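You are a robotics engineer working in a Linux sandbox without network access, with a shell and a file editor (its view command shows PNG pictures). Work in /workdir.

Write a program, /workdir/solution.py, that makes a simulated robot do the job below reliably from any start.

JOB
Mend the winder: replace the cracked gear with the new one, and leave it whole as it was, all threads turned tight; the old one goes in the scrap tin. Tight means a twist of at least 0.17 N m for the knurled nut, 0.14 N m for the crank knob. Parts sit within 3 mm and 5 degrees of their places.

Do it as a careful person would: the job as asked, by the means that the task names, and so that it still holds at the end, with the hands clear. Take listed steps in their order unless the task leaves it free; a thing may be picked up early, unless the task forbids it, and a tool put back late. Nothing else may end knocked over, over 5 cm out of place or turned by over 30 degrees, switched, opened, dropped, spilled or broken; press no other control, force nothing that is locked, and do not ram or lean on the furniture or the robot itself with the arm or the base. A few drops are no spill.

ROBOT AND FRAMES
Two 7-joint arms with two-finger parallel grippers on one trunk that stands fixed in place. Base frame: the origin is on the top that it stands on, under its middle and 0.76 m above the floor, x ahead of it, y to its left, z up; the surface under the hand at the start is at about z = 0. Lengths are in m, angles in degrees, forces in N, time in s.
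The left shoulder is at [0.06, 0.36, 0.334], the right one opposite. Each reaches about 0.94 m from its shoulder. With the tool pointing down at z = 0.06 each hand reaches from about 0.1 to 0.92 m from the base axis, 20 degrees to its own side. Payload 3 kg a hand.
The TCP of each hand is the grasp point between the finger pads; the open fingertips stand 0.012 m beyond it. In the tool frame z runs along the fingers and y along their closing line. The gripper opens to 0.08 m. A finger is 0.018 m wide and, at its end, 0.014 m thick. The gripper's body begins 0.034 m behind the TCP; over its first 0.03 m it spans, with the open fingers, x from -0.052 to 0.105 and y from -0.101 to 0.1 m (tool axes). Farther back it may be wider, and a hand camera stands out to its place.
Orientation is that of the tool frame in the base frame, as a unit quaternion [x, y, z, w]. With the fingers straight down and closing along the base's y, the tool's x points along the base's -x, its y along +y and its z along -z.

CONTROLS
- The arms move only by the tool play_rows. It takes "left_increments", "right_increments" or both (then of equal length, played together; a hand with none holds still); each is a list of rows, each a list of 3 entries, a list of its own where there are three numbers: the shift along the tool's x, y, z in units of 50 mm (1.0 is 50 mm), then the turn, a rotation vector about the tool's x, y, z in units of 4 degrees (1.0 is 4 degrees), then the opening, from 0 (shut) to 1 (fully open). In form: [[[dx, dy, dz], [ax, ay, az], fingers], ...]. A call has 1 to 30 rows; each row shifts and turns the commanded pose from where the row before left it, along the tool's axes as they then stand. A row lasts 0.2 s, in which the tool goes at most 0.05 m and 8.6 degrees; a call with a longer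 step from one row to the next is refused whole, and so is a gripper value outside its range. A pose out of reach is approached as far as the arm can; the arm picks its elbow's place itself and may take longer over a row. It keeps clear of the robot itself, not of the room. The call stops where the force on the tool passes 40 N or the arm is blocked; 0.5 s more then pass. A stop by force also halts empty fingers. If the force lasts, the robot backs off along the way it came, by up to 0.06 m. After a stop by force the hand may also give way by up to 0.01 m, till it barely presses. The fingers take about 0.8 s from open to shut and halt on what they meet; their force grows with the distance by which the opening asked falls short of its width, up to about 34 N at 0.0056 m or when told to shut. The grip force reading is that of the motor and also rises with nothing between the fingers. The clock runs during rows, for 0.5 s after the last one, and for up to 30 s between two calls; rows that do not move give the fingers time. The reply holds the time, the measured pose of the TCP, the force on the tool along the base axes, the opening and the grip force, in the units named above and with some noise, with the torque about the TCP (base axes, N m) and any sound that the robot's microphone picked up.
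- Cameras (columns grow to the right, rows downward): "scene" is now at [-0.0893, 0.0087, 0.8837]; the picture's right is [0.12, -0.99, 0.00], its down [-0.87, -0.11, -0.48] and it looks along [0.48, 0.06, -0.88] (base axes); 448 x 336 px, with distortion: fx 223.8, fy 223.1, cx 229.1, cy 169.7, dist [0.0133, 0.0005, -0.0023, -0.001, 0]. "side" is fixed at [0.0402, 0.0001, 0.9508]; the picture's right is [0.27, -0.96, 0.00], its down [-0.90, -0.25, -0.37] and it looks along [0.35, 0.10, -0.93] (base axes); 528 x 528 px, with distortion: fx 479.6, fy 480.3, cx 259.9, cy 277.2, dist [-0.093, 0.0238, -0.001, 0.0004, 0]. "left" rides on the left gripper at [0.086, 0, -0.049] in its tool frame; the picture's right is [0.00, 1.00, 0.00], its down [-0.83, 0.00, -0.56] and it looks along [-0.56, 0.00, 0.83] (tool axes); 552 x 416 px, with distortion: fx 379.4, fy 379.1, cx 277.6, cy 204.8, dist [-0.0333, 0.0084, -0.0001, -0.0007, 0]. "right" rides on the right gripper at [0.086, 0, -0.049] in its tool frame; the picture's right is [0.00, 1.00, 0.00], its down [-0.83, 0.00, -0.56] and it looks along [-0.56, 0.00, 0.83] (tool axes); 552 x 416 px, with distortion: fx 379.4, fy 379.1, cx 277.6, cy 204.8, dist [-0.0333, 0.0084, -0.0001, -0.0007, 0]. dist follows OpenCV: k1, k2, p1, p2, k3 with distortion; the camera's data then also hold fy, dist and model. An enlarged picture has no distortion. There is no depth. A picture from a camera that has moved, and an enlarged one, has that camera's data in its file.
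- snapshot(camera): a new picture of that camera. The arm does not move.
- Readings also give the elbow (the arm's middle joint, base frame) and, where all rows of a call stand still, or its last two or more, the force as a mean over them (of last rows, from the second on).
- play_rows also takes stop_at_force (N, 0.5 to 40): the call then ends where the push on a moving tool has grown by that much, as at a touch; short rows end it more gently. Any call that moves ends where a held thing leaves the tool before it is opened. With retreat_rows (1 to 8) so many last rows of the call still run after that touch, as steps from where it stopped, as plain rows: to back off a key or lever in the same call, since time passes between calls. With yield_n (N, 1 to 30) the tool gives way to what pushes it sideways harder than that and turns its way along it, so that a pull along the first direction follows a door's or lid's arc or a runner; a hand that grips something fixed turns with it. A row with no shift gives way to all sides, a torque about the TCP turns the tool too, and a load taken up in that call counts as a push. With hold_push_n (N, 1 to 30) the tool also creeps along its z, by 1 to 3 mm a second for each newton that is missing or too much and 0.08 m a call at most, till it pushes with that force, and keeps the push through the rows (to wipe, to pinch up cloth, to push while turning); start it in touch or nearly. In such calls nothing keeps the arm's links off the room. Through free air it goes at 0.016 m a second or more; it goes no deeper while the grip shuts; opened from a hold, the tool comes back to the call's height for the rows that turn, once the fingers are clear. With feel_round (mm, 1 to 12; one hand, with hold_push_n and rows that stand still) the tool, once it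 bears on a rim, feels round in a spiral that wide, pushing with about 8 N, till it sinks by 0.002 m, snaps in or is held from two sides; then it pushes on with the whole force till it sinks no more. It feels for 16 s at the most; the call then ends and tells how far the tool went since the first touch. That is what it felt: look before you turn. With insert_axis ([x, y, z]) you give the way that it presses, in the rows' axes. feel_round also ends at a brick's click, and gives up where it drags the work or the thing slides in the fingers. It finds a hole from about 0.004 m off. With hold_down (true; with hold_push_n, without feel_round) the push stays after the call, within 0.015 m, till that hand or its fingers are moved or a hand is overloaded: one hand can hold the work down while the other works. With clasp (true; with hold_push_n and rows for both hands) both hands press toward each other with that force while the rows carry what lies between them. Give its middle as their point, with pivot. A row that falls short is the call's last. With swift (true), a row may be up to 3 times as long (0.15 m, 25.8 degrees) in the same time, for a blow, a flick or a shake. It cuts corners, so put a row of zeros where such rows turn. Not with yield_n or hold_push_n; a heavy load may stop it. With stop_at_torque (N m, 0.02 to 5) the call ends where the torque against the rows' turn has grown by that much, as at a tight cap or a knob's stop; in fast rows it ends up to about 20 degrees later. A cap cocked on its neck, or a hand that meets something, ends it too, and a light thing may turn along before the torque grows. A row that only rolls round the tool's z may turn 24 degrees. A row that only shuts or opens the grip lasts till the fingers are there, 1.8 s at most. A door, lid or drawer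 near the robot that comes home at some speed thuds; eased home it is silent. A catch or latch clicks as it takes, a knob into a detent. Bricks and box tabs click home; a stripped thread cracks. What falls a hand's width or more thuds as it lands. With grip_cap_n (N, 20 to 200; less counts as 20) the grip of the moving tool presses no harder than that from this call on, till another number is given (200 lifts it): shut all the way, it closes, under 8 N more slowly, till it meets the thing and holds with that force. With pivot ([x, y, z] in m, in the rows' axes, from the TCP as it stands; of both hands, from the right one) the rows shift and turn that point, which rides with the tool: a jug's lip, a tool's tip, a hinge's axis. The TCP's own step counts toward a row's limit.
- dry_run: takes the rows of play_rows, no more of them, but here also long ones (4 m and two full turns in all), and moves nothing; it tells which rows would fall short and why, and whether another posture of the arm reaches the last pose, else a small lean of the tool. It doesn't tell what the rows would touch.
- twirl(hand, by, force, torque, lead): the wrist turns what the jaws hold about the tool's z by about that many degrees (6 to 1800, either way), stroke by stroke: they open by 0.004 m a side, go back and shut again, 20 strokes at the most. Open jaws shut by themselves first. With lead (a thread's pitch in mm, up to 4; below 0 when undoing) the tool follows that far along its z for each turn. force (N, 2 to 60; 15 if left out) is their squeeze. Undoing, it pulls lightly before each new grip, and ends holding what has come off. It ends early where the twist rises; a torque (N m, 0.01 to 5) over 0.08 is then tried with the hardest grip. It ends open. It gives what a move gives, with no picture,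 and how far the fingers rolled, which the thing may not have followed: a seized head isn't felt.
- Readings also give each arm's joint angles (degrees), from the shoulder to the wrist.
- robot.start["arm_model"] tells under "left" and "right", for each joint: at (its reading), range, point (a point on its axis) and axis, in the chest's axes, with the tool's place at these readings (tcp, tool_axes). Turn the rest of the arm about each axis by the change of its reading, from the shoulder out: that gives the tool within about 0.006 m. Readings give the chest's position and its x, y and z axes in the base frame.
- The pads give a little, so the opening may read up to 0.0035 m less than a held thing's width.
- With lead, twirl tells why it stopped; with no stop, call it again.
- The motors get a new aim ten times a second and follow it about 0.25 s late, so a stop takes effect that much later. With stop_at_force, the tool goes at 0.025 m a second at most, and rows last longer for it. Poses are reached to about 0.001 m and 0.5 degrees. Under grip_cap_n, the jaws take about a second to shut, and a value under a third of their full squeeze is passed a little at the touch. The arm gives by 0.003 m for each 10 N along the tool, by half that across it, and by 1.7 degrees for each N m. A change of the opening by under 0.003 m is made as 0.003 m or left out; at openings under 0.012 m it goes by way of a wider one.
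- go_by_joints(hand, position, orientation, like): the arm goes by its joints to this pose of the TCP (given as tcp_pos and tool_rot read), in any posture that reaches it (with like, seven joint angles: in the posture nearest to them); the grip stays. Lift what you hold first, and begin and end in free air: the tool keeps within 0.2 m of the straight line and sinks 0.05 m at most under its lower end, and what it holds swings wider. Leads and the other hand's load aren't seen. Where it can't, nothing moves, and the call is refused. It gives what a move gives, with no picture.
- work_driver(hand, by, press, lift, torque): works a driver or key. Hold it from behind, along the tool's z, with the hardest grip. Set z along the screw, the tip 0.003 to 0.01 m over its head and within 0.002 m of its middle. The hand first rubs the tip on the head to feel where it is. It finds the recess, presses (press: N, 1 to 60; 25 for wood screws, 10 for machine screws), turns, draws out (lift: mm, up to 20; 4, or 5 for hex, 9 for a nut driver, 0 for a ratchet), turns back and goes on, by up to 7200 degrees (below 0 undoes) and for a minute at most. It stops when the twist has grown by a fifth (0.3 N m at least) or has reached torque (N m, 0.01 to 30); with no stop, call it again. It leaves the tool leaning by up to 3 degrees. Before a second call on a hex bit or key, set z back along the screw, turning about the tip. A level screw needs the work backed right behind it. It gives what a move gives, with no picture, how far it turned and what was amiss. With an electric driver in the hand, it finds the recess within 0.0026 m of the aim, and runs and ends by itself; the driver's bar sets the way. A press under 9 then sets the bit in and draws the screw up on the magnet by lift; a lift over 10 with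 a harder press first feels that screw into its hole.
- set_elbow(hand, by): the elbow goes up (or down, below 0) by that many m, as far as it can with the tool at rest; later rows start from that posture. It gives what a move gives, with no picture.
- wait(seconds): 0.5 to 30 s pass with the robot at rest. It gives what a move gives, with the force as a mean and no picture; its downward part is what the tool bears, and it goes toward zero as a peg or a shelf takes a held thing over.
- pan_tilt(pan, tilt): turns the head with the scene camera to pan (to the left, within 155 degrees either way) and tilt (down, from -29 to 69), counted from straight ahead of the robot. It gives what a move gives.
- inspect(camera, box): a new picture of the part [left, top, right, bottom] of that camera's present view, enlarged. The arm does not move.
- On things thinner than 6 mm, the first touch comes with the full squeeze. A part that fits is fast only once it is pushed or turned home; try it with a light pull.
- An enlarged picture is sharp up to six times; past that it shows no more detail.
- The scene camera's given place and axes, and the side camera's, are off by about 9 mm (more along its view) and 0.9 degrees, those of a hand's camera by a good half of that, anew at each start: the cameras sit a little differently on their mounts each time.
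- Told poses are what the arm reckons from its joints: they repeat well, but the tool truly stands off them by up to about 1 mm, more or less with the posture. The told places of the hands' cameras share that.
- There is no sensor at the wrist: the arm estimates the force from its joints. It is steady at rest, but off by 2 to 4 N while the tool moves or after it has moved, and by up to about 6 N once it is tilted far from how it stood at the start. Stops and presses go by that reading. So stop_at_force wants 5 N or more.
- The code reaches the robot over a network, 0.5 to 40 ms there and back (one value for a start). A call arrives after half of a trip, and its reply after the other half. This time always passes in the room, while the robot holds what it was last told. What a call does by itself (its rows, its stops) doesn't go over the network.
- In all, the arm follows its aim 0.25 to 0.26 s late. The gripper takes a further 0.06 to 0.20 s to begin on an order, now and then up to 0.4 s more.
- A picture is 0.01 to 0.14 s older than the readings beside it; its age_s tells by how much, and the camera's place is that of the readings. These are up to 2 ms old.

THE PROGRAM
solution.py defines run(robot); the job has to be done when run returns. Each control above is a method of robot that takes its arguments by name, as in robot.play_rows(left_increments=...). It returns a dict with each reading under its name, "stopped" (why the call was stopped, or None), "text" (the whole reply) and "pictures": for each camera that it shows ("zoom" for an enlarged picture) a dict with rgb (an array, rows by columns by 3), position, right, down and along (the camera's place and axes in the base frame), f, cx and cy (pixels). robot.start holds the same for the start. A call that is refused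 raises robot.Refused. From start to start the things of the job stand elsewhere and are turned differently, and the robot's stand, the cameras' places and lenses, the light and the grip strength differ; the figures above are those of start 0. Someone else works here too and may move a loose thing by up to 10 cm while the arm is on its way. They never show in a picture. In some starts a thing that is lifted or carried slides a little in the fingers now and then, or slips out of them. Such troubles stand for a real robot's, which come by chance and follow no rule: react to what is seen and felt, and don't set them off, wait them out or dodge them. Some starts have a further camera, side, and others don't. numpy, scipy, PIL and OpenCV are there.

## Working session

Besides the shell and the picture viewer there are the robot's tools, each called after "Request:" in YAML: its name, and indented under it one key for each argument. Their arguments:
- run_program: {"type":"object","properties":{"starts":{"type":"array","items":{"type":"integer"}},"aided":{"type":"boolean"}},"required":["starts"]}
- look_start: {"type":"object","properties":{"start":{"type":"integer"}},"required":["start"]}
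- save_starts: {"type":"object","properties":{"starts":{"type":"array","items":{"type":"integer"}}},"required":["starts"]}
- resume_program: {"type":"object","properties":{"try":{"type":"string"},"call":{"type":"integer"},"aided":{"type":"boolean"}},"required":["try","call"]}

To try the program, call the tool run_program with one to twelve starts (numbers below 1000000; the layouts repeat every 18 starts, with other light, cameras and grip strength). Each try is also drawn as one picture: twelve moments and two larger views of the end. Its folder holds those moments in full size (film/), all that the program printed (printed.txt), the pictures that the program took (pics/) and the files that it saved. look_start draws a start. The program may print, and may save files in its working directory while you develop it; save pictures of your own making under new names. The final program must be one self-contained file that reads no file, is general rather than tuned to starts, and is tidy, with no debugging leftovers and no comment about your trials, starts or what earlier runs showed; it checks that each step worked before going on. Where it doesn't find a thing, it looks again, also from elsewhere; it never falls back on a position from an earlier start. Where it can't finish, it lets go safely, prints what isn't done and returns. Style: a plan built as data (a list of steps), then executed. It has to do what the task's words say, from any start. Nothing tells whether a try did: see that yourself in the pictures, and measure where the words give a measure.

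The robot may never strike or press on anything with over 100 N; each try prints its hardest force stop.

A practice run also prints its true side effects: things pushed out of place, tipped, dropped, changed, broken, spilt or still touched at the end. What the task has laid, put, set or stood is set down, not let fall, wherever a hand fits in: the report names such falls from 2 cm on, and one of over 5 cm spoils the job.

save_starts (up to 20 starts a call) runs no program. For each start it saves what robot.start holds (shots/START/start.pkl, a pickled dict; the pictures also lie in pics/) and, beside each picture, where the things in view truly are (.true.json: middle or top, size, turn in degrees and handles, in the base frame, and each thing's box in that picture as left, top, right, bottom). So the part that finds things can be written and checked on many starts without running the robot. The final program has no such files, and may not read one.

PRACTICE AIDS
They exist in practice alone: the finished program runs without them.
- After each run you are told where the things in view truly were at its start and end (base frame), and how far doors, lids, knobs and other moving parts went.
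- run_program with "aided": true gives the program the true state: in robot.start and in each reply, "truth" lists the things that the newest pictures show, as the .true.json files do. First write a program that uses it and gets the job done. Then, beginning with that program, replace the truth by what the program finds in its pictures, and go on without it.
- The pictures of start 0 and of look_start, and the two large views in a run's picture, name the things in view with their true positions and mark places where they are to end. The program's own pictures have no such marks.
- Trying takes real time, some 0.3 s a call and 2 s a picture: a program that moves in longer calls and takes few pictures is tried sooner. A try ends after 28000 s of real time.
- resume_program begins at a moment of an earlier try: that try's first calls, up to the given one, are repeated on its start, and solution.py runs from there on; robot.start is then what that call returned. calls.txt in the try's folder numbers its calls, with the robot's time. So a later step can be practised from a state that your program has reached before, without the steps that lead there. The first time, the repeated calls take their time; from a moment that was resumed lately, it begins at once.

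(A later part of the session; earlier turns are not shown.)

```bash
cd /workdir; cat src/10_geometry.py src/20_shapes.py
```

```text
"""Mend the wool winder: take it apart, change the cracked gear and build it up again.

The right hand does the work. Every part is found by fitting the edges of its shape to pictures
from the hand's camera, whose mount is first calibrated on the winder itself. Shapes are given in
millimetres; all else is in metres, degrees and newtons.
"""
from contextlib import suppress
from dataclasses import dataclass, replace
from itertools import product

import cv2
import numpy as np
from scipy.optimize import least_squares
from scipy.spatial.transform import Rotation

MM = 0.001
UP = np.array([0.0, 0.0, 1.0])


class Trouble(Exception):
    """A step did not go as it should."""


class OutOfReach(Trouble):
    """The arm cannot get to where it is wanted."""


# ---------------------------------------------------------------- frames

def frame(x=0.0, y=0.0, z=0.0, yaw=0.0):
    pose = np.eye(4)
    pose[:3, :3] = Rotation.from_euler("z", yaw, degrees=True).as_matrix()
    pose[:3, 3] = x, y, z
    return pose


def moved(pose, points):
    return np.asarray(points) @ pose[:3, :3].T + pose[:3, 3]


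def nudged(pose, change, about=(0.0, 0.0, 0.0)):
    """The pose shifted by change[:3] and turned by change[3:] (degrees) about a point, in its own axes."""
    step = np.eye(4)
    step[:3, :3] = Rotation.from_rotvec(change[3:], degrees=True).as_matrix()
    step[:3, 3] = about - step[:3, :3] @ about + change[:3]
    return pose @ step


def turned(pose, turn, about=(0.0, 0.0, 0.0)):
    return nudged(pose, np.r_[0, 0, 0, turn], about)


def inverse(pose):
    return np.linalg.inv(pose)


def place_of(pose):
    return pose[:3, 3].copy()


def yaw_of(pose):
    return np.degrees(np.arctan2(pose[1, 0], pose[0, 0]))


def lean_of(pose):
    return np.degrees(np.arccos(np.clip(pose[2, 2], -1, 1)))


def wrapped(angle, period=360.0):
    return (angle + period / 2) % period - period / 2


def change_between(one, other):
    """The shift and the turn that nudge one pose onto another."""
    step = inverse(one) @ other
    return step[:3, 3], Rotation.from_matrix(step[:3, :3]).as_rotvec(degrees=True)


def lattice(*axes):
    return np.stack(np.meshgrid(*axes, indexing="ij"), -1).reshape(-1, len(axes))


# ---------------------------------------------------------------- shapes

def polar(radii, angles):
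    return np.stack([radii * np.cos(np.radians(angles)), radii * np.sin(np.radians(angles))], -1)


AROUND = polar(1.0, (np.arange(0, 360, 90)[:, None] + np.linspace(0.01, 89.99, 31)).ravel())


class Solid:
    """An upright body: an oblong core, or just an axis, padded by a radius that changes with height.

    levels are (height, radius) from the bottom up. rims are the levels that show as edges, flanks
    tells whether the silhouette does, and a hole has edges but no substance.
    """

    def __init__(self, *levels, core=(0, 0), at=(0, 0), rims=(), flanks=True, hole=False):
        self.heights, self.radii = np.array(levels, float).T * MM
        self.half, self.at = np.array(core) * MM / 2, np.array(at) * MM
        self.rims, self.flanks, self.hole = [k % len(levels) for k in rims], flanks, hole
        self.rings = [self.ring(height, radius, 0.8 * MM) for height, radius in zip(self.heights, self.radii)]

    def outline(self, radius):
        return np.sign(AROUND) * self.half + AROUND * radius

    def beyond(self, flat):
        """How far level points lie outside the core."""
        over = np.abs(flat) - self.half
        return np.linalg.norm(np.maximum(over, 0), axis=1) + np.minimum(over.max(1), 0)

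    def ring(self, height, radius, spacing):
        """Evenly spaced points round the body at one level, and the ring's direction at each."""
        outline = self.outline(radius)
        sides = np.roll(outline, -1, 0) - outline
        lengths = np.linalg.norm(sides, axis=1)
        ends = np.cumsum(lengths)
        count = int(np.clip(ends[-1] / spacing, 16, 300))
        marks = (np.arange(count) + 0.5) / count * ends[-1]
        side = np.searchsorted(ends, marks)
        ways = sides[side] / lengths[side, None]
        points = outline[side] + ways * (marks - ends[side] + lengths[side])[:, None] + self.at
        return np.c_[points, np.full(count, height)], np.c_[ways, np.zeros(count)]

    def holds(self, points, margin=0.0):
        """Which points lie in the body, grown by margin."""
        flat, height = points[:, :2] - self.at, points[:, 2]
        inside = (height > self.heights[0] - margin) & (height < self.heights[-1] + margin) & (not self.hole)
        inside[inside] = self.beyond(flat[inside]) < np.interp(height[inside], self.heights, self.radii) + margin
        return inside

    def edges(self, eye):
        """Points and directions of the rims, and of the silhouette as seen from eye."""
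        found = [self.rings[k] for k in self.rims]
        if not self.flanks:
            return found
        rises, flares = np.r_[0, np.diff(self.heights), 0], np.r_[1, np.diff(self.radii), -1]

        def facing(band, points, outward):
            sight = eye - points
            return (sight[:, :2] * outward).sum(1) * rises[band] > sight[:, 2] * flares[band]

        for k, (points, ways) in enumerate(self.rings):
            outward = ways[:, 1::-1] * [1, -1]
            turns = (facing(k, points, outward) != facing(k + 1, points, outward)) & (k not in self.rims)
            found.append((points[turns], ways[turns]))
        outlines = [np.c_[self.outline(radius) + self.at, np.full(len(AROUND), height)]
                    for height, radius in zip(self.heights, self.radii)]
        for band, (low, high) in enumerate(zip(outlines, outlines[1:]), 1):
            front = facing(band, low, AROUND)
            for k in np.flatnonzero(front != np.roll(front, 1)):
                rise = high[k] - low[k]
                count = int(np.clip(np.linalg.norm(rise) / (0.8 * MM), 1, 50))
                found.append((low[k] + rise * ((np.arange(count) + 0.5) / count)[:, None],
                              np.tile(rise / np.linalg.norm(rise), (count, 1))))
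        return found


class Toothed(Solid):
    """A gear's disc, with a tooth at the given angle."""

    def __init__(self, count, angle):
        radii = (1.75 * count + np.array([-3.9, 0.2, 3.2])) * MM
        spans = np.degrees(np.array([6.1, 4.4, 1.9]) * MM / radii) / 2
        self.angles = (angle + np.arange(count)[:, None] * 360 / count + np.r_[-spans, spans[::-1]]).ravel()
        self.reaches = np.tile(np.r_[radii, radii[::-1]], count)
        super().__init__((0, 0), (10, 0), rims=(0, 1), flanks=False)

    def outline(self, radius):
        return polar(self.reaches, self.angles)

    def beyond(self, flat):
        angles = np.degrees(np.arctan2(flat[:, 1], flat[:, 0]))
        return np.hypot(*flat.T) - np.interp(angles, self.angles, self.reaches, period=360)


class Placed:
    """A shape set at a pose within a larger shape."""

    def __init__(self, shape, pose):
        self.shape, self.pose = shape, pose

    def holds(self, points, margin=0.0):
        return within([(self.shape, self.pose)], points, margin)

    def edges(self, eye):
        local = moved(inverse(self.pose), eye)
        return [(moved(self.pose, points), ways @ self.pose[:3, :3].T)
                for solid in self.shape for points, ways in solid.edges(local)]


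def block(low, high, core, **options):
    return Solid((low, 0), (high, 0), core=core, **options)


def bore(radius, height, at=(0, 0)):
    return Solid((height - 1, radius), (height, radius), at=at, rims=(-1,), flanks=False, hole=True)


def within(scene, points, margin=0.0):
    """Which points lie in any body of a scene, a list of (shape, pose)."""
    inside = np.zeros(len(points), bool)
    for shape, pose in scene:
        local = moved(inverse(pose), points)
        for solid in shape:
            inside |= solid.holds(local, margin)
    return inside


def cloud(shape):
    """Points on and within the rings of a shape."""
    rings = [points[::3] for solid in shape if not solid.hole for points, _ in solid.rings]
    return np.vstack([ring.mean(0) + (ring - ring.mean(0)) * scale for ring in rings for scale in (1, 0.7, 0.35)])


def middle_of(points):
    return (points.min(0) + points.max(0)) / 2


def radius_of(shape):
    return np.hypot(*cloud(shape)[:, :2].T).max()


def overturned(shape, pose):
    """The pose of a shape turned upside down about its widest level."""
    points = cloud(shape)
    widest = np.hypot(*points[:, :2].T) > radius_of(shape) - 0.1 * MM
    return turned(pose, (0, 180, 0), UP * points[widest, 2].mean())


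def is_round(shape):
    return not any(isinstance(solid, Toothed) or solid.half.any() or solid.at.any() for solid in shape)


def bands(scene):
    """The corner points of convex slices that together make up a scene."""
    return [moved(pose, np.vstack([low[0], high[0]])) for shape, pose in scene for solid in shape
            if not solid.hole for low, high in zip(solid.rings, solid.rings[1:])]


def disc(radius):
    return cv2.getStructuringElement(cv2.MORPH_ELLIPSE, (2 * radius + 1,) * 2)


class Relief:
    """How high a scene stands over each millimetre of the bench, with its bodies grown by margin."""

    CORNER, SIZE = np.array([0.0, -0.7]), np.array([900, 1400])

    def __init__(self, scene, floor, margin):
        heights = np.full(self.SIZE[::-1], floor, np.float32)
        for band in sorted(bands(scene), key=lambda band: band[:, 2].max()):
            cv2.fillConvexPoly(heights, cv2.convexHull(self.cells(band)), float(band[:, 2].max() + margin))
        self.heights = np.maximum(cv2.dilate(heights, disc(round(margin / MM))), floor)

    def cells(self, points):
        return np.clip(np.rint((points[:, :2] - self.CORNER) / MM), 0, self.SIZE - 1).astype(np.int32)

    def under(self, points):
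        column, row = self.cells(points).T
        return self.heights[row, column]

    def depth(self, points):
        """How far the worst of some points lies below the relief."""
        return (self.under(points) - points[:, 2]).max()


# ---------------------------------------------------------------- the things

def stud(height, tip=2.0):
    return [Solid((0, 3), (height - 1.6, 3), (height, tip), rims=(-1,))]


def shafted(teeth):
    return [Toothed(teeth, 0), Solid((10, 10.5), (31.5, 10.5), (32, 10), rims=(-1,)),
            Solid((32, 0.3), (44.8, 0.3), core=(13.4, 13.4), rims=(-1,))]


def fingers(opening):
    return [block(low, high, (width, thick), at=(0, side * (opening / MM + thick) / 2))
            for side in (-1, 1) for low, high, width, thick in ((-8, 12, 18, 14), (-34, -8, 20, 28))]


STUD_V, CRANK_V, IDLER_V, CONE_V = 132, -50, 21, 64     # places along the winder
HANDLE = 0, -53.3, 36                                   # the thick of the crank's handle

BASE = [Solid((0, 0.1), (0.4, 1.5), (1.5, 2.6), (3, 3), (13, 3), (14.5, 2.6), (15.6, 1.5), (16, 0.1), core=(109, 304)),
        Solid((16, 10), (38, 10), at=(0, -STUD_V), rims=(-1,)), Solid((16, 10), (38, 10), at=(0, STUD_V), rims=(-1,)),
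        Solid((16, 2), (122, 2), at=(50, 145)), Solid((122, 2), (142, 2), core=(0, 16), at=(50, 145), flanks=False)]
PLATE = [block(0, 10, (36, 296), rims=(0, 1)),
         *[bore(radius, face, (0, along)) for face in (0, 10)
           for radius, along in ((11.3, CRANK_V), (11.3, CONE_V), (3.75, -STUD_V), (3.75, STUD_V))]]
NUT = [Solid((0, 12.1), (1.2, 12.5), (10.7, 12.5), (11.9, 11.85), rims=(0, -1)), bore(3.35, 0), bore(3.35, 11.9)]
KNOB = [Solid((0, 12.1), (1.2, 12.4), (10.7, 12.4), (11.9, 11.85), (15.8, 10.5), rims=(0, -2, -1)), bore(3.35, 0)]
CRANK = [Solid((0, 16), (12.7, 16), rims=(0, -1)), block(0, 12.7, (15, 15), rims=(0, -1), flanks=False, hole=True),
         Solid((1.9, 0.5), (3.9, 2.5), (9, 2.5), (11, 0.5), core=(10.6, 45), at=(0, -37)),
         Solid((11, 4.9), (30.4, 9.3), (36.3, 10.4), (46.5, 7.5), (48, 5.8), at=HANDLE[:2])]
CONE = [Solid((0, 14), (15, 14), flanks=False), Solid((15, 40), (18, 40), rims=(-1,)),
        Solid((18, 20.8), (93, 17.2), (95.5, 14.7))]
GEAR = [Toothed(14, 90), Solid((10, 10.2), (19.7, 10.2), (20.5, 9.6), rims=(-1,)), bore(3.4, 0), bore(3.4, 20.5)]
TIN = [Solid((0, 8.6), (3, 11.6), (18.3, 12.4), (20.3, 11.4), core=(76.8, 76.8), hole=True),
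       block(0, 3, (88, 88), flanks=False),
       *[block(3, 20, np.where(at, 2, 86), at=at, flanks=False) for at in ((48, 0), (-48, 0), (0, 48), (0, -48))]]
BACKDROP = [Solid(*[(height, 200 - 0.73 * height) for height in range(0, 271, 10)], core=(200, 1400), at=(318, 0)),
            block(0, 190, (300, 400), at=(235, 500))]
HAND = [block(-64, -34, (40, 202)), block(-140, -64, (58, 204)), block(-76, -40, (26, 34), at=(-39, 0)),
        block(-80, -62, (44, 30), at=(45, 0)), block(-80, -44, (42, 44), at=(84.5, 0)),
        Solid((-165, 50), (-103, 50), core=(70, 0)), Solid((-270, 75), (-165, 75))]


@dataclass
class Hold:
    """How the hand takes a part: it pinches it at a height (mm).

    yaw and tilt are the hand's while the part is on the winder; a keyed part is taken that way
    wherever it stands. One that has fallen may be taken at other points too, or up to leeway aside.
    """
    height: float
    yaw: float = 0.0
    tilt: float = 0.0
    keyed: bool = False
    others: tuple = ()
    leeway: float = 6.0


@dataclass
class Thread:
    """The twist that makes a part tight, and the yaws between which the hand has room to turn it."""
    twist: float
    room: tuple = (0, 240)


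@dataclass(eq=False)
class Thing:
    """Something on the bench."""
    name: str
    shape: list
    seat: tuple = None          # where it sits on the winder: mm along it, and above its foot
    bearer: str = None          # what it sits on there
    entry: float = 0.0          # how far it goes down on the bearer, in mm
    turn: float = 0.0           # how it is turned on the bearer
    period: float = 360.0       # the turn after which it fits again
    doubt: float = 0.0          # the turn within which it may have to be felt for
    thread: Thread = None
    hold: Hold = None
    spot: tuple = None          # where it waits: mm across and along the winder, and the hand's yaw
    wobble: float = 0.1         # how far it may lean where it stands
    soft: bool = False          # its edges are rounded and faint
    two_faced: bool = False     # it looks the same upside down
    rests: tuple = (0,)         # the angles by which it may lie tipped about its y axis
    props: tuple = (0,)         # and those by which one of its ends may be propped up
    pose: np.ndarray = None
    tints: list = ()            # the colours in which it has been seen
    mounted: bool = True        # it is on the winder
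    upset: bool = False         # it is astray, and may lie in any way, at any height
    misses: tuple = ()          # the stances in which the hand has failed to take it
    missing: bool = False       # it has to be looked for


def things_of_the_job():
    def gear(name, **more):
        return Thing(name, GEAR, (IDLER_V, 16), "idler pin", 21, period=360 / 14, doubt=12,
                     hold=Hold(18.5, 90, others=[(0, 0, 5)]), spot=(-30, -220, 90), rests=(0, 90, 150, 180), **more)

    def nut(side, along, hold, **more):
        return Thing(f"{side} nut", NUT, (along, 48), f"{side} stud", 11, period=1, two_faced=True, rests=(0, 90),
                     hold=Hold(*hold, others=[(0, 0, 3)]), **more)

    things = [
        Thing("base", BASE, (0, 0)),
        Thing("right stud", stud(21), (-STUD_V, 38)),
        Thing("left stud", stud(21), (STUD_V, 38)),
        Thing("crank pin", stud(11), (CRANK_V, 61)),
        Thing("idler pin", stud(21, 1.5), (IDLER_V, 16)),
        Thing("large gear", shafted(26), (CRANK_V, 16)),
        Thing("small gear", [*shafted(10), bore(3.4, 44.8)], (CONE_V, 16)),
        gear("cracked gear"),
        gear("new gear", mounted=False),
        Thing("plate", PLATE, (0, 38), "base", 24, two_faced=True,
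              hold=Hold(6.5, 90, keyed=True, leeway=30), spot=(-103, 0, 90)),
        nut("right", -STUD_V, (7.5, 0, 0), thread=Thread(0.17), spot=(110, -172, 0)),
        nut("left", STUD_V, (8.2, 15, -12), thread=Thread(0.17, (-40, 70)), spot=(143, -16, 0)),
        Thing("crank", CRANK, (CRANK_V, 48.5), "large gear", 24, doubt=6, wobble=3,
              rests=(0, -87, 87), props=(0, -30, 30),
              hold=Hold(8.8, 248, keyed=True, others=[HANDLE, (0, -33, 6.5)]), spot=(124, -92, 0)),
        Thing("knob", KNOB, (CRANK_V, 62.4), "crank pin", 10, period=1, rests=(0, 90, 180),
              thread=Thread(0.14), hold=Hold(7), spot=(146, -172, 0)),
        Thing("cone", CONE, (CONE_V, 48.7), "small gear", 13, period=90, doubt=48, rests=(0, 30, 107),
              hold=Hold(71, others=[(0, 0, 84), (0, 0, 50)]), spot=(130, 115, 20)),
        Thing("tin", TIN, period=90, soft=True, mounted=False),
    ]
    return {thing.name: thing for thing in things}
```

```bash
cd /workdir; cat src/30_vision.py src/40_arm.py
```

```text
# ---------------------------------------------------------------- pictures

EDGE_CONTRAST = 2.5
SPANS = 1.5, 1.0, 0.6, 0.4      # how far a fit reaches for edges, round by round, in mm


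def told_pose(picture):
    pose = frame(*picture["position"])
    pose[:3, :3] = Rotation.from_matrix(np.array([picture["right"], picture["down"], picture["along"]]).T).as_matrix()
    return pose


class View:
    """A picture, taken by a camera that is mounted on a tool or else stands where it is told to.

    The tool's jaws, and the others (a scene), hide what lies behind them.
    """

    def __init__(self, picture, tool=np.eye(4), mount=None, jaws=()):
        self.rgb = np.asarray(picture["rgb"], np.float32)
        self.focal = np.array([picture["f"], picture.get("fy", picture["f"])])
        self.centre = np.array([picture["cx"], picture["cy"]])
        self.lens = np.array(picture.get("dist", np.zeros(5)))
        self.tool, self.jaws, self.others, self.maps = tool, jaws, [], None
        self.pose = told_pose(picture) if mount is None else tool @ mount

    def pixels(self, points, camera=None):
        local = moved(inverse(self.pose if camera is None else camera), points)
        flat = local[..., :2] / np.maximum(local[..., 2:], 0.01)
        if self.lens.any():
            square = np.minimum((flat ** 2).sum(-1, keepdims=True), 4)
            k1, k2, p1, p2 = self.lens[:4]
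            flat = flat * (1 + k1 * square + k2 * square ** 2 + 2 * flat @ [[p2], [p1]]) + square * [p2, p1]
        return flat * self.focal + self.centre

    def shows(self, pixels, border=3):
        return ((pixels >= border) & (pixels < np.array(self.rgb.shape[1::-1]) - border - 1)).all(-1)

    def sharpness(self, point):
        """Pixels to a metre at that point."""
        return self.focal[0] / max(moved(inverse(self.pose), point)[2], 0.02)

    def hidden(self, points, scene):
        ways = place_of(self.pose) - points
        ways /= np.linalg.norm(ways, axis=1, keepdims=True)
        steps = np.r_[0.7, 1.5:12:1.5, 12:190:2.5] * MM
        path = points[:, None] + ways[:, None] * steps[:, None]
        return within(scene, path.reshape(-1, 3), -0.1 * MM).reshape(len(points), len(steps)).any(1)

    def edges(self, shape, pose, most=700, whole=False):
        """The edge points of a shape that this picture should show, and their directions.

        With whole, those that it would show if it were large enough and nothing were in the way.
        """
        eye = moved(inverse(pose), place_of(self.pose))
        points, ways = (np.vstack(each) for each in zip(*[e for solid in shape for e in solid.edges(eye)]))
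        keep = np.flatnonzero(self.shows(self.pixels(moved(pose, points))) | whole)
        keep = keep[np.linspace(0, len(keep) - 1, min(len(keep), most)).astype(int)]
        others = [] if whole else [*self.others, (self.jaws, self.tool)]
        keep = keep[~self.hidden(moved(pose, points[keep]), [(shape, pose), *others])]
        return points[keep], ways[keep]

    def normals(self, pose, points, ways):
        pixels = self.pixels(moved(pose, points))
        along = self.pixels(moved(pose, points + ways * 0.1 * MM)) - pixels
        along /= np.linalg.norm(along, axis=1, keepdims=True) + 1e-9
        return pixels, along[:, ::-1] * [1, -1]

    def colours(self, pixels):
        grid = np.asarray(pixels, np.float32)
        return cv2.remap(self.rgb, grid.reshape(len(grid), -1, 2), None, cv2.INTER_LINEAR,
                         borderMode=cv2.BORDER_REPLICATE).reshape(grid.shape[:-1] + (3,))

    def nearest_edges(self, pixels, normals, span):
        """For each point, how far along its normal the best edge lies (pixels), and its contrast."""
        offsets = np.arange(-np.ceil(span) - 2, np.ceil(span) + 2.1, 0.5)
        line = pixels[:, None] + offsets[:, None] * normals[:, None]
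        beside = normals[:, None, ::-1] * [1, -1]
        profile = np.mean([self.colours(line + k * beside) for k in (-2, -1, 0, 1, 2)], 0)
        profile = (profile[:, :-2] + 2 * profile[:, 1:-1] + profile[:, 2:]) / 4
        slope, offsets = np.linalg.norm(profile[:, 2:] - profile[:, :-2], axis=2), offsets[2:-2]
        before, here, after = slope[:, :-2], slope[:, 1:-1], slope[:, 2:]
        merit = np.sqrt(here) * ((here >= before) & (here > after)) * np.exp(-(offsets[1:-1] / span) ** 2)
        best = np.arange(len(pixels)), merit.argmax(1)
        bend = np.minimum(before[best] - 2 * here[best] + after[best], -1e-6)
        fine = np.clip((before[best] - after[best]) / (2 * bend), -0.5, 0.5)
        return offsets[1:-1][best[1]] + 0.5 * fine, here[best] * (merit[best] > 0)

    def map_edges(self, spread, mask=1):
        """Note how much of an edge there is near each pixel, for eight directions of its normal."""
        smooth = cv2.GaussianBlur(self.rgb, (0, 0), 1.0)
        across, down = (cv2.Sobel(smooth, cv2.CV_32F, *order, scale=1 / 8) for order in ((1, 0), (0, 1)))
        slopes = [np.linalg.norm(across * x + down * y, axis=2)
                  for x, y in polar(1.0, np.arange(8) * 22.5).astype(np.float32)]
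        maps = [np.maximum(slopes[k] - slopes[k - 4], 0) for k in range(8)]
        self.maps = np.stack([cv2.GaussianBlur(each / (each + 4) * mask, (0, 0), max(spread, 1.0)) for each in maps])

    def merits(self, shape, pose, shifts, whole):
        """How well a shape's edges lie on the mapped ones, for each of some shifts of its pose."""
        points, ways = self.edges(shape, pose, 200 if whole else 400, whole)
        if len(points) < 15:
            return np.zeros(len(shifts))
        normals = self.normals(pose, points, ways)[1]
        layer = np.rint(np.degrees(np.arctan2(normals[:, 1], normals[:, 0])) / 22.5).astype(int) % 8
        pixels = self.pixels(moved(pose, points) + shifts[:, None])
        shown = self.shows(pixels, 0)
        column, row = np.moveaxis(np.rint(pixels).astype(int) * shown[..., None], -1, 0)
        return np.where(shown, self.maps[layer, row, column], 0).mean(1)

    def tints(self):
        """The picture's colours, on a scale that heeds hue much more than brightness."""
        logs = np.log(cv2.GaussianBlur(self.rgb, (0, 0), 1.0) + 8)
        return logs - 0.85 * logs.mean(2, keepdims=True)

    def tints_of(self, shape, pose):
        points = moved(pose, cloud(shape))
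        points = points[self.shows(self.pixels(points))]
        points = points[::len(points) // 60 + 1]
        column, row = self.pixels(points[~self.hidden(points, [*self.others, (self.jaws, self.tool)])]).astype(int).T
        return self.tints()[row, column]

    def chances(self, tints):
        """A mask for the edges of a thing with some tints: they are not those of the jaws or the others."""
        mask, own = np.ones(self.rgb.shape[:2], np.float32), self.tints()
        if len(tints):
            likeness = np.mean([np.exp(-((own - tint) ** 2).sum(2) / 0.1 ** 2) for tint in tints], 0)
            mask = cv2.dilate(np.clip(0.25 + 6 * likeness, 0, 1), disc(3))
        for band in bands([(self.jaws, self.tool)]):
            cv2.fillConvexPoly(mask, cv2.convexHull(np.rint(self.pixels(band)).astype(np.int32)), 0)
        for shape, pose in self.others:
            width = round(2 + 0.8 * MM * self.sharpness(place_of(pose)))
            for pixel in np.rint(self.pixels(moved(pose, self.edges(shape, pose, 3000)[0]))).astype(int):
                cv2.circle(mask, pixel.tolist(), width, 0, -1)
        return mask


# ---------------------------------------------------------------- fitting shapes to pictures

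def rank(views, shape, trials, shifts, whole=False):
    """The best of some poses of a shape and their shifts, with its merit."""
    best = trials[0], 0.0
    for trial in trials:
        merits = np.mean([view.merits(shape, trial, shifts, whole) for view in views], 0)
        if merits.max() > best[1]:
            best = frame(*shifts[merits.argmax()]) @ trial, merits.max()
    return best


def best_of(fits, count):
    return sorted(fits, key=lambda fit: -fit[1])[:count]


def capture(view, shape, pose, reach, turns=(0,), ways=np.eye(3)[:2]):
    """Lay a shape roughly on the picture's edges, by a shift within reach along some ways and one of some turns."""
    shifts = lattice(*[np.linspace(-reach, reach, 21)] * len(ways)) @ ways
    view.map_edges(0.06 * reach * view.sharpness(place_of(pose)))
    return rank([view], shape, [pose @ frame(yaw=turn) for turn in turns], shifts)[0]


def turns_within(shape, angle, step):
    """Turns up to angle either way, so close that no point of the shape skips more than step."""
    count = 0 if is_round(shape) else int(np.ceil(np.radians(angle) * radius_of(shape) / step))
    return np.arange(-count, count + 1) * angle / max(count, 1)


class Pairs:
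    """The edge points of a shape, each with the edge that a view shows within span (m) of it."""

    def __init__(self, view, shape, pose, span):
        self.view = view
        self.points, ways = view.edges(shape, pose)
        if not self:
            return
        self.pixels, self.normals = view.normals(pose, self.points, ways)
        self.scale = view.sharpness(moved(pose, self.points.mean(0)))
        self.span = max(span * self.scale, 1.5)
        self.offsets, self.contrast = view.nearest_edges(self.pixels, self.normals, self.span)

    def __bool__(self):
        return len(self.points) >= 15

    def misfit(self, pose, camera=None, give=1):
        across = ((self.view.pixels(moved(pose, self.points), camera) - self.pixels) * self.normals).sum(1)
        errors = (across - self.offsets) / (max(0.3 * self.span, 0.5) * give)
        weights = self.contrast ** 2 / (self.contrast ** 2 + (2 * EDGE_CONTRAST) ** 2)
        return np.sign(errors) * np.sqrt(weights * np.log1p(errors ** 2) / 2)

    def borne_out(self):
        """Which points lie on an edge that stands out from the grain to either side."""
        grain = np.median([self.view.nearest_edges(self.pixels + self.normals * self.scale * aside * MM, self.normals,
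                                                   self.span)[1] for aside in (-3, -2, 2, 3)])
        close = np.abs(self.offsets) < max(0.3 * MM * self.scale, 0.8)
        return close & (self.contrast > max(EDGE_CONTRAST, 2 * grain))


def pair_up(views, shape, pose, span):
    return list(filter(None, (Pairs(view, shape, pose, span * MM) for view in views)))


def support_of(views, shape, pose):
    """The share of a shape's edges that some views bear out."""
    paired = pair_up(views, shape, pose, 0.4)
    return np.concatenate([pairs.borne_out() for pairs in paired]).mean() if paired else 0.0


def refine(views, shape, pose, freedom, spans=SPANS):
    """Fit a shape's pose to the edges in some views, and tell its support; freedom is its give in its six ways."""
    def errors(change):
        return np.concatenate([change, *(pairs.misfit(nudged(pose, change * freedom)) for pairs in paired)])

    change = np.zeros(6)
    for span in spans:
        paired = pair_up(views, shape, nudged(pose, change * freedom), span)
        change = least_squares(errors, change, x_scale="jac", max_nfev=15).x
    pose = nudged(pose, change * freedom)
    return pose, support_of(views, shape, pose)


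def freedom_of(shape, level=0.02, upright=0.00005, lean=0.05):
    return np.array([level, level, upright, lean, lean, 0.01 if is_round(shape) else 20])


def stride_for(shape):
    """The step in which a picture is searched for a shape."""
    return np.clip(radius_of(shape) / 9, 0.002, 0.007)


def attitudes(thing, prop, tip):
    """The poses of a thing that lies tipped on the ground, turned every way, with its middle over the origin."""
    pose = turned(turned(np.eye(4), (prop, 0, 0)), (0, tip, 0))
    points = moved(pose, cloud(thing.shape))
    middle = middle_of(points)
    pose = frame(-middle[0], -middle[1], -points[:, 2].min()) @ pose
    period = 360 if tip % 180 else 1 if is_round(thing.shape) else thing.period
    arc = np.radians(period) * np.hypot(*(points - middle)[:, :2].T).max()
    count = int(np.ceil(arc / (1.5 * stride_for(thing.shape))))
    return [frame(yaw=yaw) @ pose for yaw in np.arange(count) * period / count]


def scan(views, thing, area, ground):
    """Rough poses of a thing within an area (a pose and half sizes), with their merits.

    ground gives the height on which it would lie at some points; the area's third size counts from there.
    """
    (middle, half), step = area, stride_for(thing.shape)
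    for view in views:
        view.map_edges(0.6 * step * view.sharpness(place_of(middle)), view.chances(thing.tints))
    rests = [attitudes(thing, *angles) for angles in (product(thing.props, thing.rests) if thing.upset else [(0, 0)])]
    lines = [np.arange(-each, each + step / 2, step) for each in half[:2]]
    found = []
    for tile in product(*[np.array_split(line, len(line) // 22 + 1) for line in lines]):
        places = moved(middle, lattice(*tile, [0]))
        places[:, 2] = ground(places)
        places = np.vstack([places + UP * height for height in np.arange(-half[2], half[2] + step, 2 * step)])
        centre = places.mean(0)
        if views[0].shows(views[0].pixels(places)).any():
            found += [rank(views, thing.shape, [frame(*centre) @ pose for pose in poses], places - centre, True)
                      for poses in rests]
    return found


def polish(views, thing, poses):
    """The best fit, in all six ways, that can be reached from some rough poses by ever finer trials."""
    shape, points, masks = thing.shape, cloud(thing.shape), [view.chances(thing.tints) for view in views]
    middle, step = middle_of(points), 1.5 * stride_for(shape)
    levers = np.sqrt(((points - middle) ** 2 @ (1 - np.eye(3))).max(0))
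    sides = lattice([-1, 0, 1], [-1, 0, 1], [0] if is_round(shape) else [-1, 0, 1])
    shifts = lattice(*[np.linspace(-1.5, 1.5, 5)] * 3)
    while step > 0.0007:
        for view, mask in zip(views, masks):
            view.map_edges(0.4 * step * view.sharpness(place_of(poses[0])), mask)
        swings = sides * np.minimum(np.degrees(1.5 * step / levers), 15)
        poses = [rank(views, shape, [turned(pose, swing, middle) for swing in swings], shifts * step, True)[0]
                 for pose in poses]
        step *= 0.7
    return best_of([refine(views, shape, pose, freedom_of(shape, upright=0.02, lean=20)) for pose in poses], 1)[0]


CALIBRATION_FREEDOM = np.array([[0.02, 0.02, 0.002, 0.1, 0.1, 5], [0.005, 0.005, 0.005, 0.6, 0.6, 0.6]])


def calibrate(views, mount, shape, pose, reach):
    """A camera's true mount, with the pose and the support of one shape that all its views show."""
    guesses = [refine([view], shape, capture(view, shape, pose, reach, (-1.5, 0, 1.5)),
                      np.array([0.02, 0.02, 0.01, 0.5, 0.5, 5]))[0] for view in views]

    def mended(change):
        return map(nudged, (pose, mount), change.reshape(2, 6) * CALIBRATION_FREEDOM)

    def errors(change):
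        trial, camera = mended(change)
        return np.concatenate([change, *(pairs.misfit(trial, pairs.view.tool @ camera, give) for pairs in paired)])

    change = np.zeros(12)
    for span, give in ((0.8, 12), (1.2, 1), (0.8, 1), (0.5, 1), (0.4, 1)):
        paired = [pairs for view, guess in zip(views, guesses) for pairs in pair_up([view], shape, guess, span)]
        change = least_squares(errors, change, x_scale="jac", max_nfev=25).x
        guess, camera = mended(change)
        guesses = [guess] * len(views)
        for view in views:
            view.pose = view.tool @ camera
    return camera, guess, support_of(views, shape, guess)


def find_mat(view):
    """The blue mat's pose and half sizes, and the pose of the largest thing on it; None if they don't show."""
    cell, corner = 0.002, np.array([0.0, -0.7])
    grid = lattice(np.arange(450), np.arange(700)).reshape(450, 700, 2) * cell + corner
    pixels = view.pixels(np.dstack([grid, np.full(grid.shape[:2], 0.01)]))
    red, _, blue = np.moveaxis(cv2.GaussianBlur(view.colours(pixels), (0, 0), 1.5) + 1, -1, 0)
    blueness = blue / red * view.shows(pixels)

    def largest(mask):
        cleaned = cv2.morphologyEx(mask.astype(np.uint8), cv2.MORPH_OPEN, disc(5))
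        count, labels, stats, _ = cv2.connectedComponentsWithStats(cleaned)
        return labels == (1 + stats[1:, cv2.CC_STAT_AREA].argmax() if count > 1 else -1)

    def oblong(mask):
        corners = cv2.boxPoints(cv2.minAreaRect(np.argwhere(mask).astype(np.float32))) * cell + corner
        short, long = sorted(np.diff(corners[:3], axis=0), key=np.linalg.norm)
        yaw = wrapped(np.degrees(np.arctan2(short[1], short[0])), 180)
        return frame(*corners.mean(0), 0.0, yaw), np.linalg.norm([short, long], axis=1) / 2

    def filled(mask):
        outlines = cv2.findContours(mask.astype(np.uint8), cv2.RETR_EXTERNAL, cv2.CHAIN_APPROX_SIMPLE)[0]
        return cv2.fillPoly(np.zeros(mask.shape, np.uint8), outlines, 1) > 0

    def merit(mask):
        area = filled(mask).sum() * cell ** 2
        return area * (area / np.prod(2 * oblong(mask)[1])) ** 6 if mask.any() else 0.0

    mat = max((largest(blueness > level) for level in np.arange(1.15, 2.0, 0.07)), key=merit)
    if merit(mat) < 0.05:
        return None
    island = largest(filled(mat) & ~mat)
    return (*oblong(mat), oblong(island)[0]) if island.sum() * cell ** 2 > 0.02 else None


# ---------------------------------------------------------------- the arm

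PINCH = 0.007                                 # parts are pinched this far beyond the TCP
FINGERTIP = 0.005                             # and the fingers end this far beyond that
BRISK, LADEN, GENTLE, CREEP = 0.024, 0.014, 0.005, 0.002    # m a row
SWING, SPIN = 7.5, 23.0                       # degrees a row
YAWS = -40, 255                               # what the wrist allows
TILTS = -28, 50                               # what the hand allows, close to the mat
SHOULDER, CRAMPED = np.array([0.06, -0.36]), 0.3    # the right arm is cramped this close to its shoulder
LIGHT_GRIP, FIRM_GRIP, FULL_GRIP = 20, 35, 200


def tool_at(stance):
    """The tool's pose at a stance: the pinch point, the yaw, and the tilt about the closing line."""
    return turned(frame(*stance[:4]), (0, 180 + stance[4], 0)) @ frame(z=-PINCH)


def wrist_yaw(yaw):
    return np.mean(YAWS) + wrapped(yaw - np.mean(YAWS))


def stance_of(tool):
    yaw = wrist_yaw(np.degrees(np.arctan2(-tool[0, 1], tool[1, 1])))
    along = moved(frame(yaw=-yaw), tool[:3, 2])
    return np.r_[moved(tool, (0, 0, PINCH)), yaw, np.degrees(np.arctan2(-along[0], -along[2]))]


def raised(stance, height):
    return stance + [0, 0, height, 0, 0]


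def at_height(stance, height):
    return np.r_[stance[:2], height, stance[3:]]


def at_yaw(stance, yaw):
    return np.r_[stance[:3], yaw, stance[4]]


def between(start, end, pace, turn):
    """Stances from start, which is left out, to end, no more than pace and turn apart."""
    change = end - start
    count = np.ceil(max(np.linalg.norm(change[:3]) / pace, np.linalg.norm(change[3:]) / turn, 1))
    return np.linspace(start, end, int(count) + 1)[1:]


class Arm:
    """One arm. Moves are queued as rows, from the pose that it is aimed at, and then played."""

    def __init__(self, robot, hand):
        self.robot, self.hand, self.reply = robot, hand, robot.start
        self.rows, self.opening = [], 0.08
        self.aim = self.stance = None
        self.rebase()

    def rebase(self):
        self.aim = self.tool
        self.stance = stance_of(self.aim)

    def reading(self, name):
        return np.array(self.reply[f"{self.hand}_{name}"])

    @property
    def tool(self):
        pose = frame(*self.reading("tcp_pos"))
        pose[:3, :3] = Rotation.from_quat(self.reading("tool_rot")).as_matrix()
        return pose

    @property
    def height(self):
        return stance_of(self.tool)[2]

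    def row(self, shift, turn):
        return [(shift / 0.05).tolist(), (turn / 4).tolist(), float(self.opening / 0.08)]

    def move(self, stance, pace=BRISK, turn=SWING):
        for aim in map(tool_at, between(self.stance, stance, pace, turn)):
            shift, swing = change_between(self.aim, aim)
            shift = np.round(shift, 4)        # the arm takes its steps in tenths of a millimetre
            self.rows.append(self.row(shift, swing))
            self.aim = nudged(self.aim, np.r_[shift, swing])
        self.stance = stance
        return self

    def rest(self, count=1):
        self.rows += [self.row(np.zeros(3), np.zeros(3))] * count
        return self

    def grip(self, opening):
        self.opening = min(opening, 0.08)
        return self.rest()

    def play(self, free=True, **options):
        """Play the queued rows and tell whether a touch ended them. In free air, errors mend the aim."""
        rows, self.rows = self.rows, []
        if any(np.linalg.norm(turn) * 4 > 8.5 for _, turn, _ in rows):
            options["swift"] = True
        for first in range(0, len(rows), 30):
            self.reply = self.robot.play_rows(**{f"{self.hand}_increments": rows[first:first + 30]}, **options)
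            shift, turn = change_between(self.aim, self.tool)
            if self.reply["stopped"]:
                break
        if self.reply["stopped"] or np.linalg.norm(shift) > 0.006 or np.linalg.norm(turn) > 2:
            self.rebase()
            if self.reply["stopped"] and "stop_at_force" in options:
                return True
            raise Trouble(self.reply["stopped"]) if self.reply["stopped"] else OutOfReach("the arm fell short")
        if free:
            self.aim = nudged(self.aim, 0.35 * np.r_[shift, turn])
        return False

    def go_like(self, stance, joints):
        """Go to a stance in the posture nearest to some joint angles."""
        goal = tool_at(stance)
        self.reply = self.robot.go_by_joints(hand=self.hand, position=place_of(goal).tolist(), like=joints,
                                             orientation=Rotation.from_matrix(goal[:3, :3]).as_quat().tolist())
        self.rebase()
        if self.reply["stopped"] or np.linalg.norm(self.stance[:3] - stance[:3]) > 0.02:
            raise Trouble(self.reply["stopped"] or "the arm fell short")

    def reaches(self, *stances):
        legs = zip([self.stance, *stances], stances)
        path = [self.aim] + [tool_at(each) for start, end in legs for each in between(start, end, 1.0, 60)]
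        rows = [self.row(*change_between(start, end)) for start, end in zip(path, path[1:])]
        return "every row is in reach" in self.robot.dry_run(**{f"{self.hand}_increments": rows})["text"]
```

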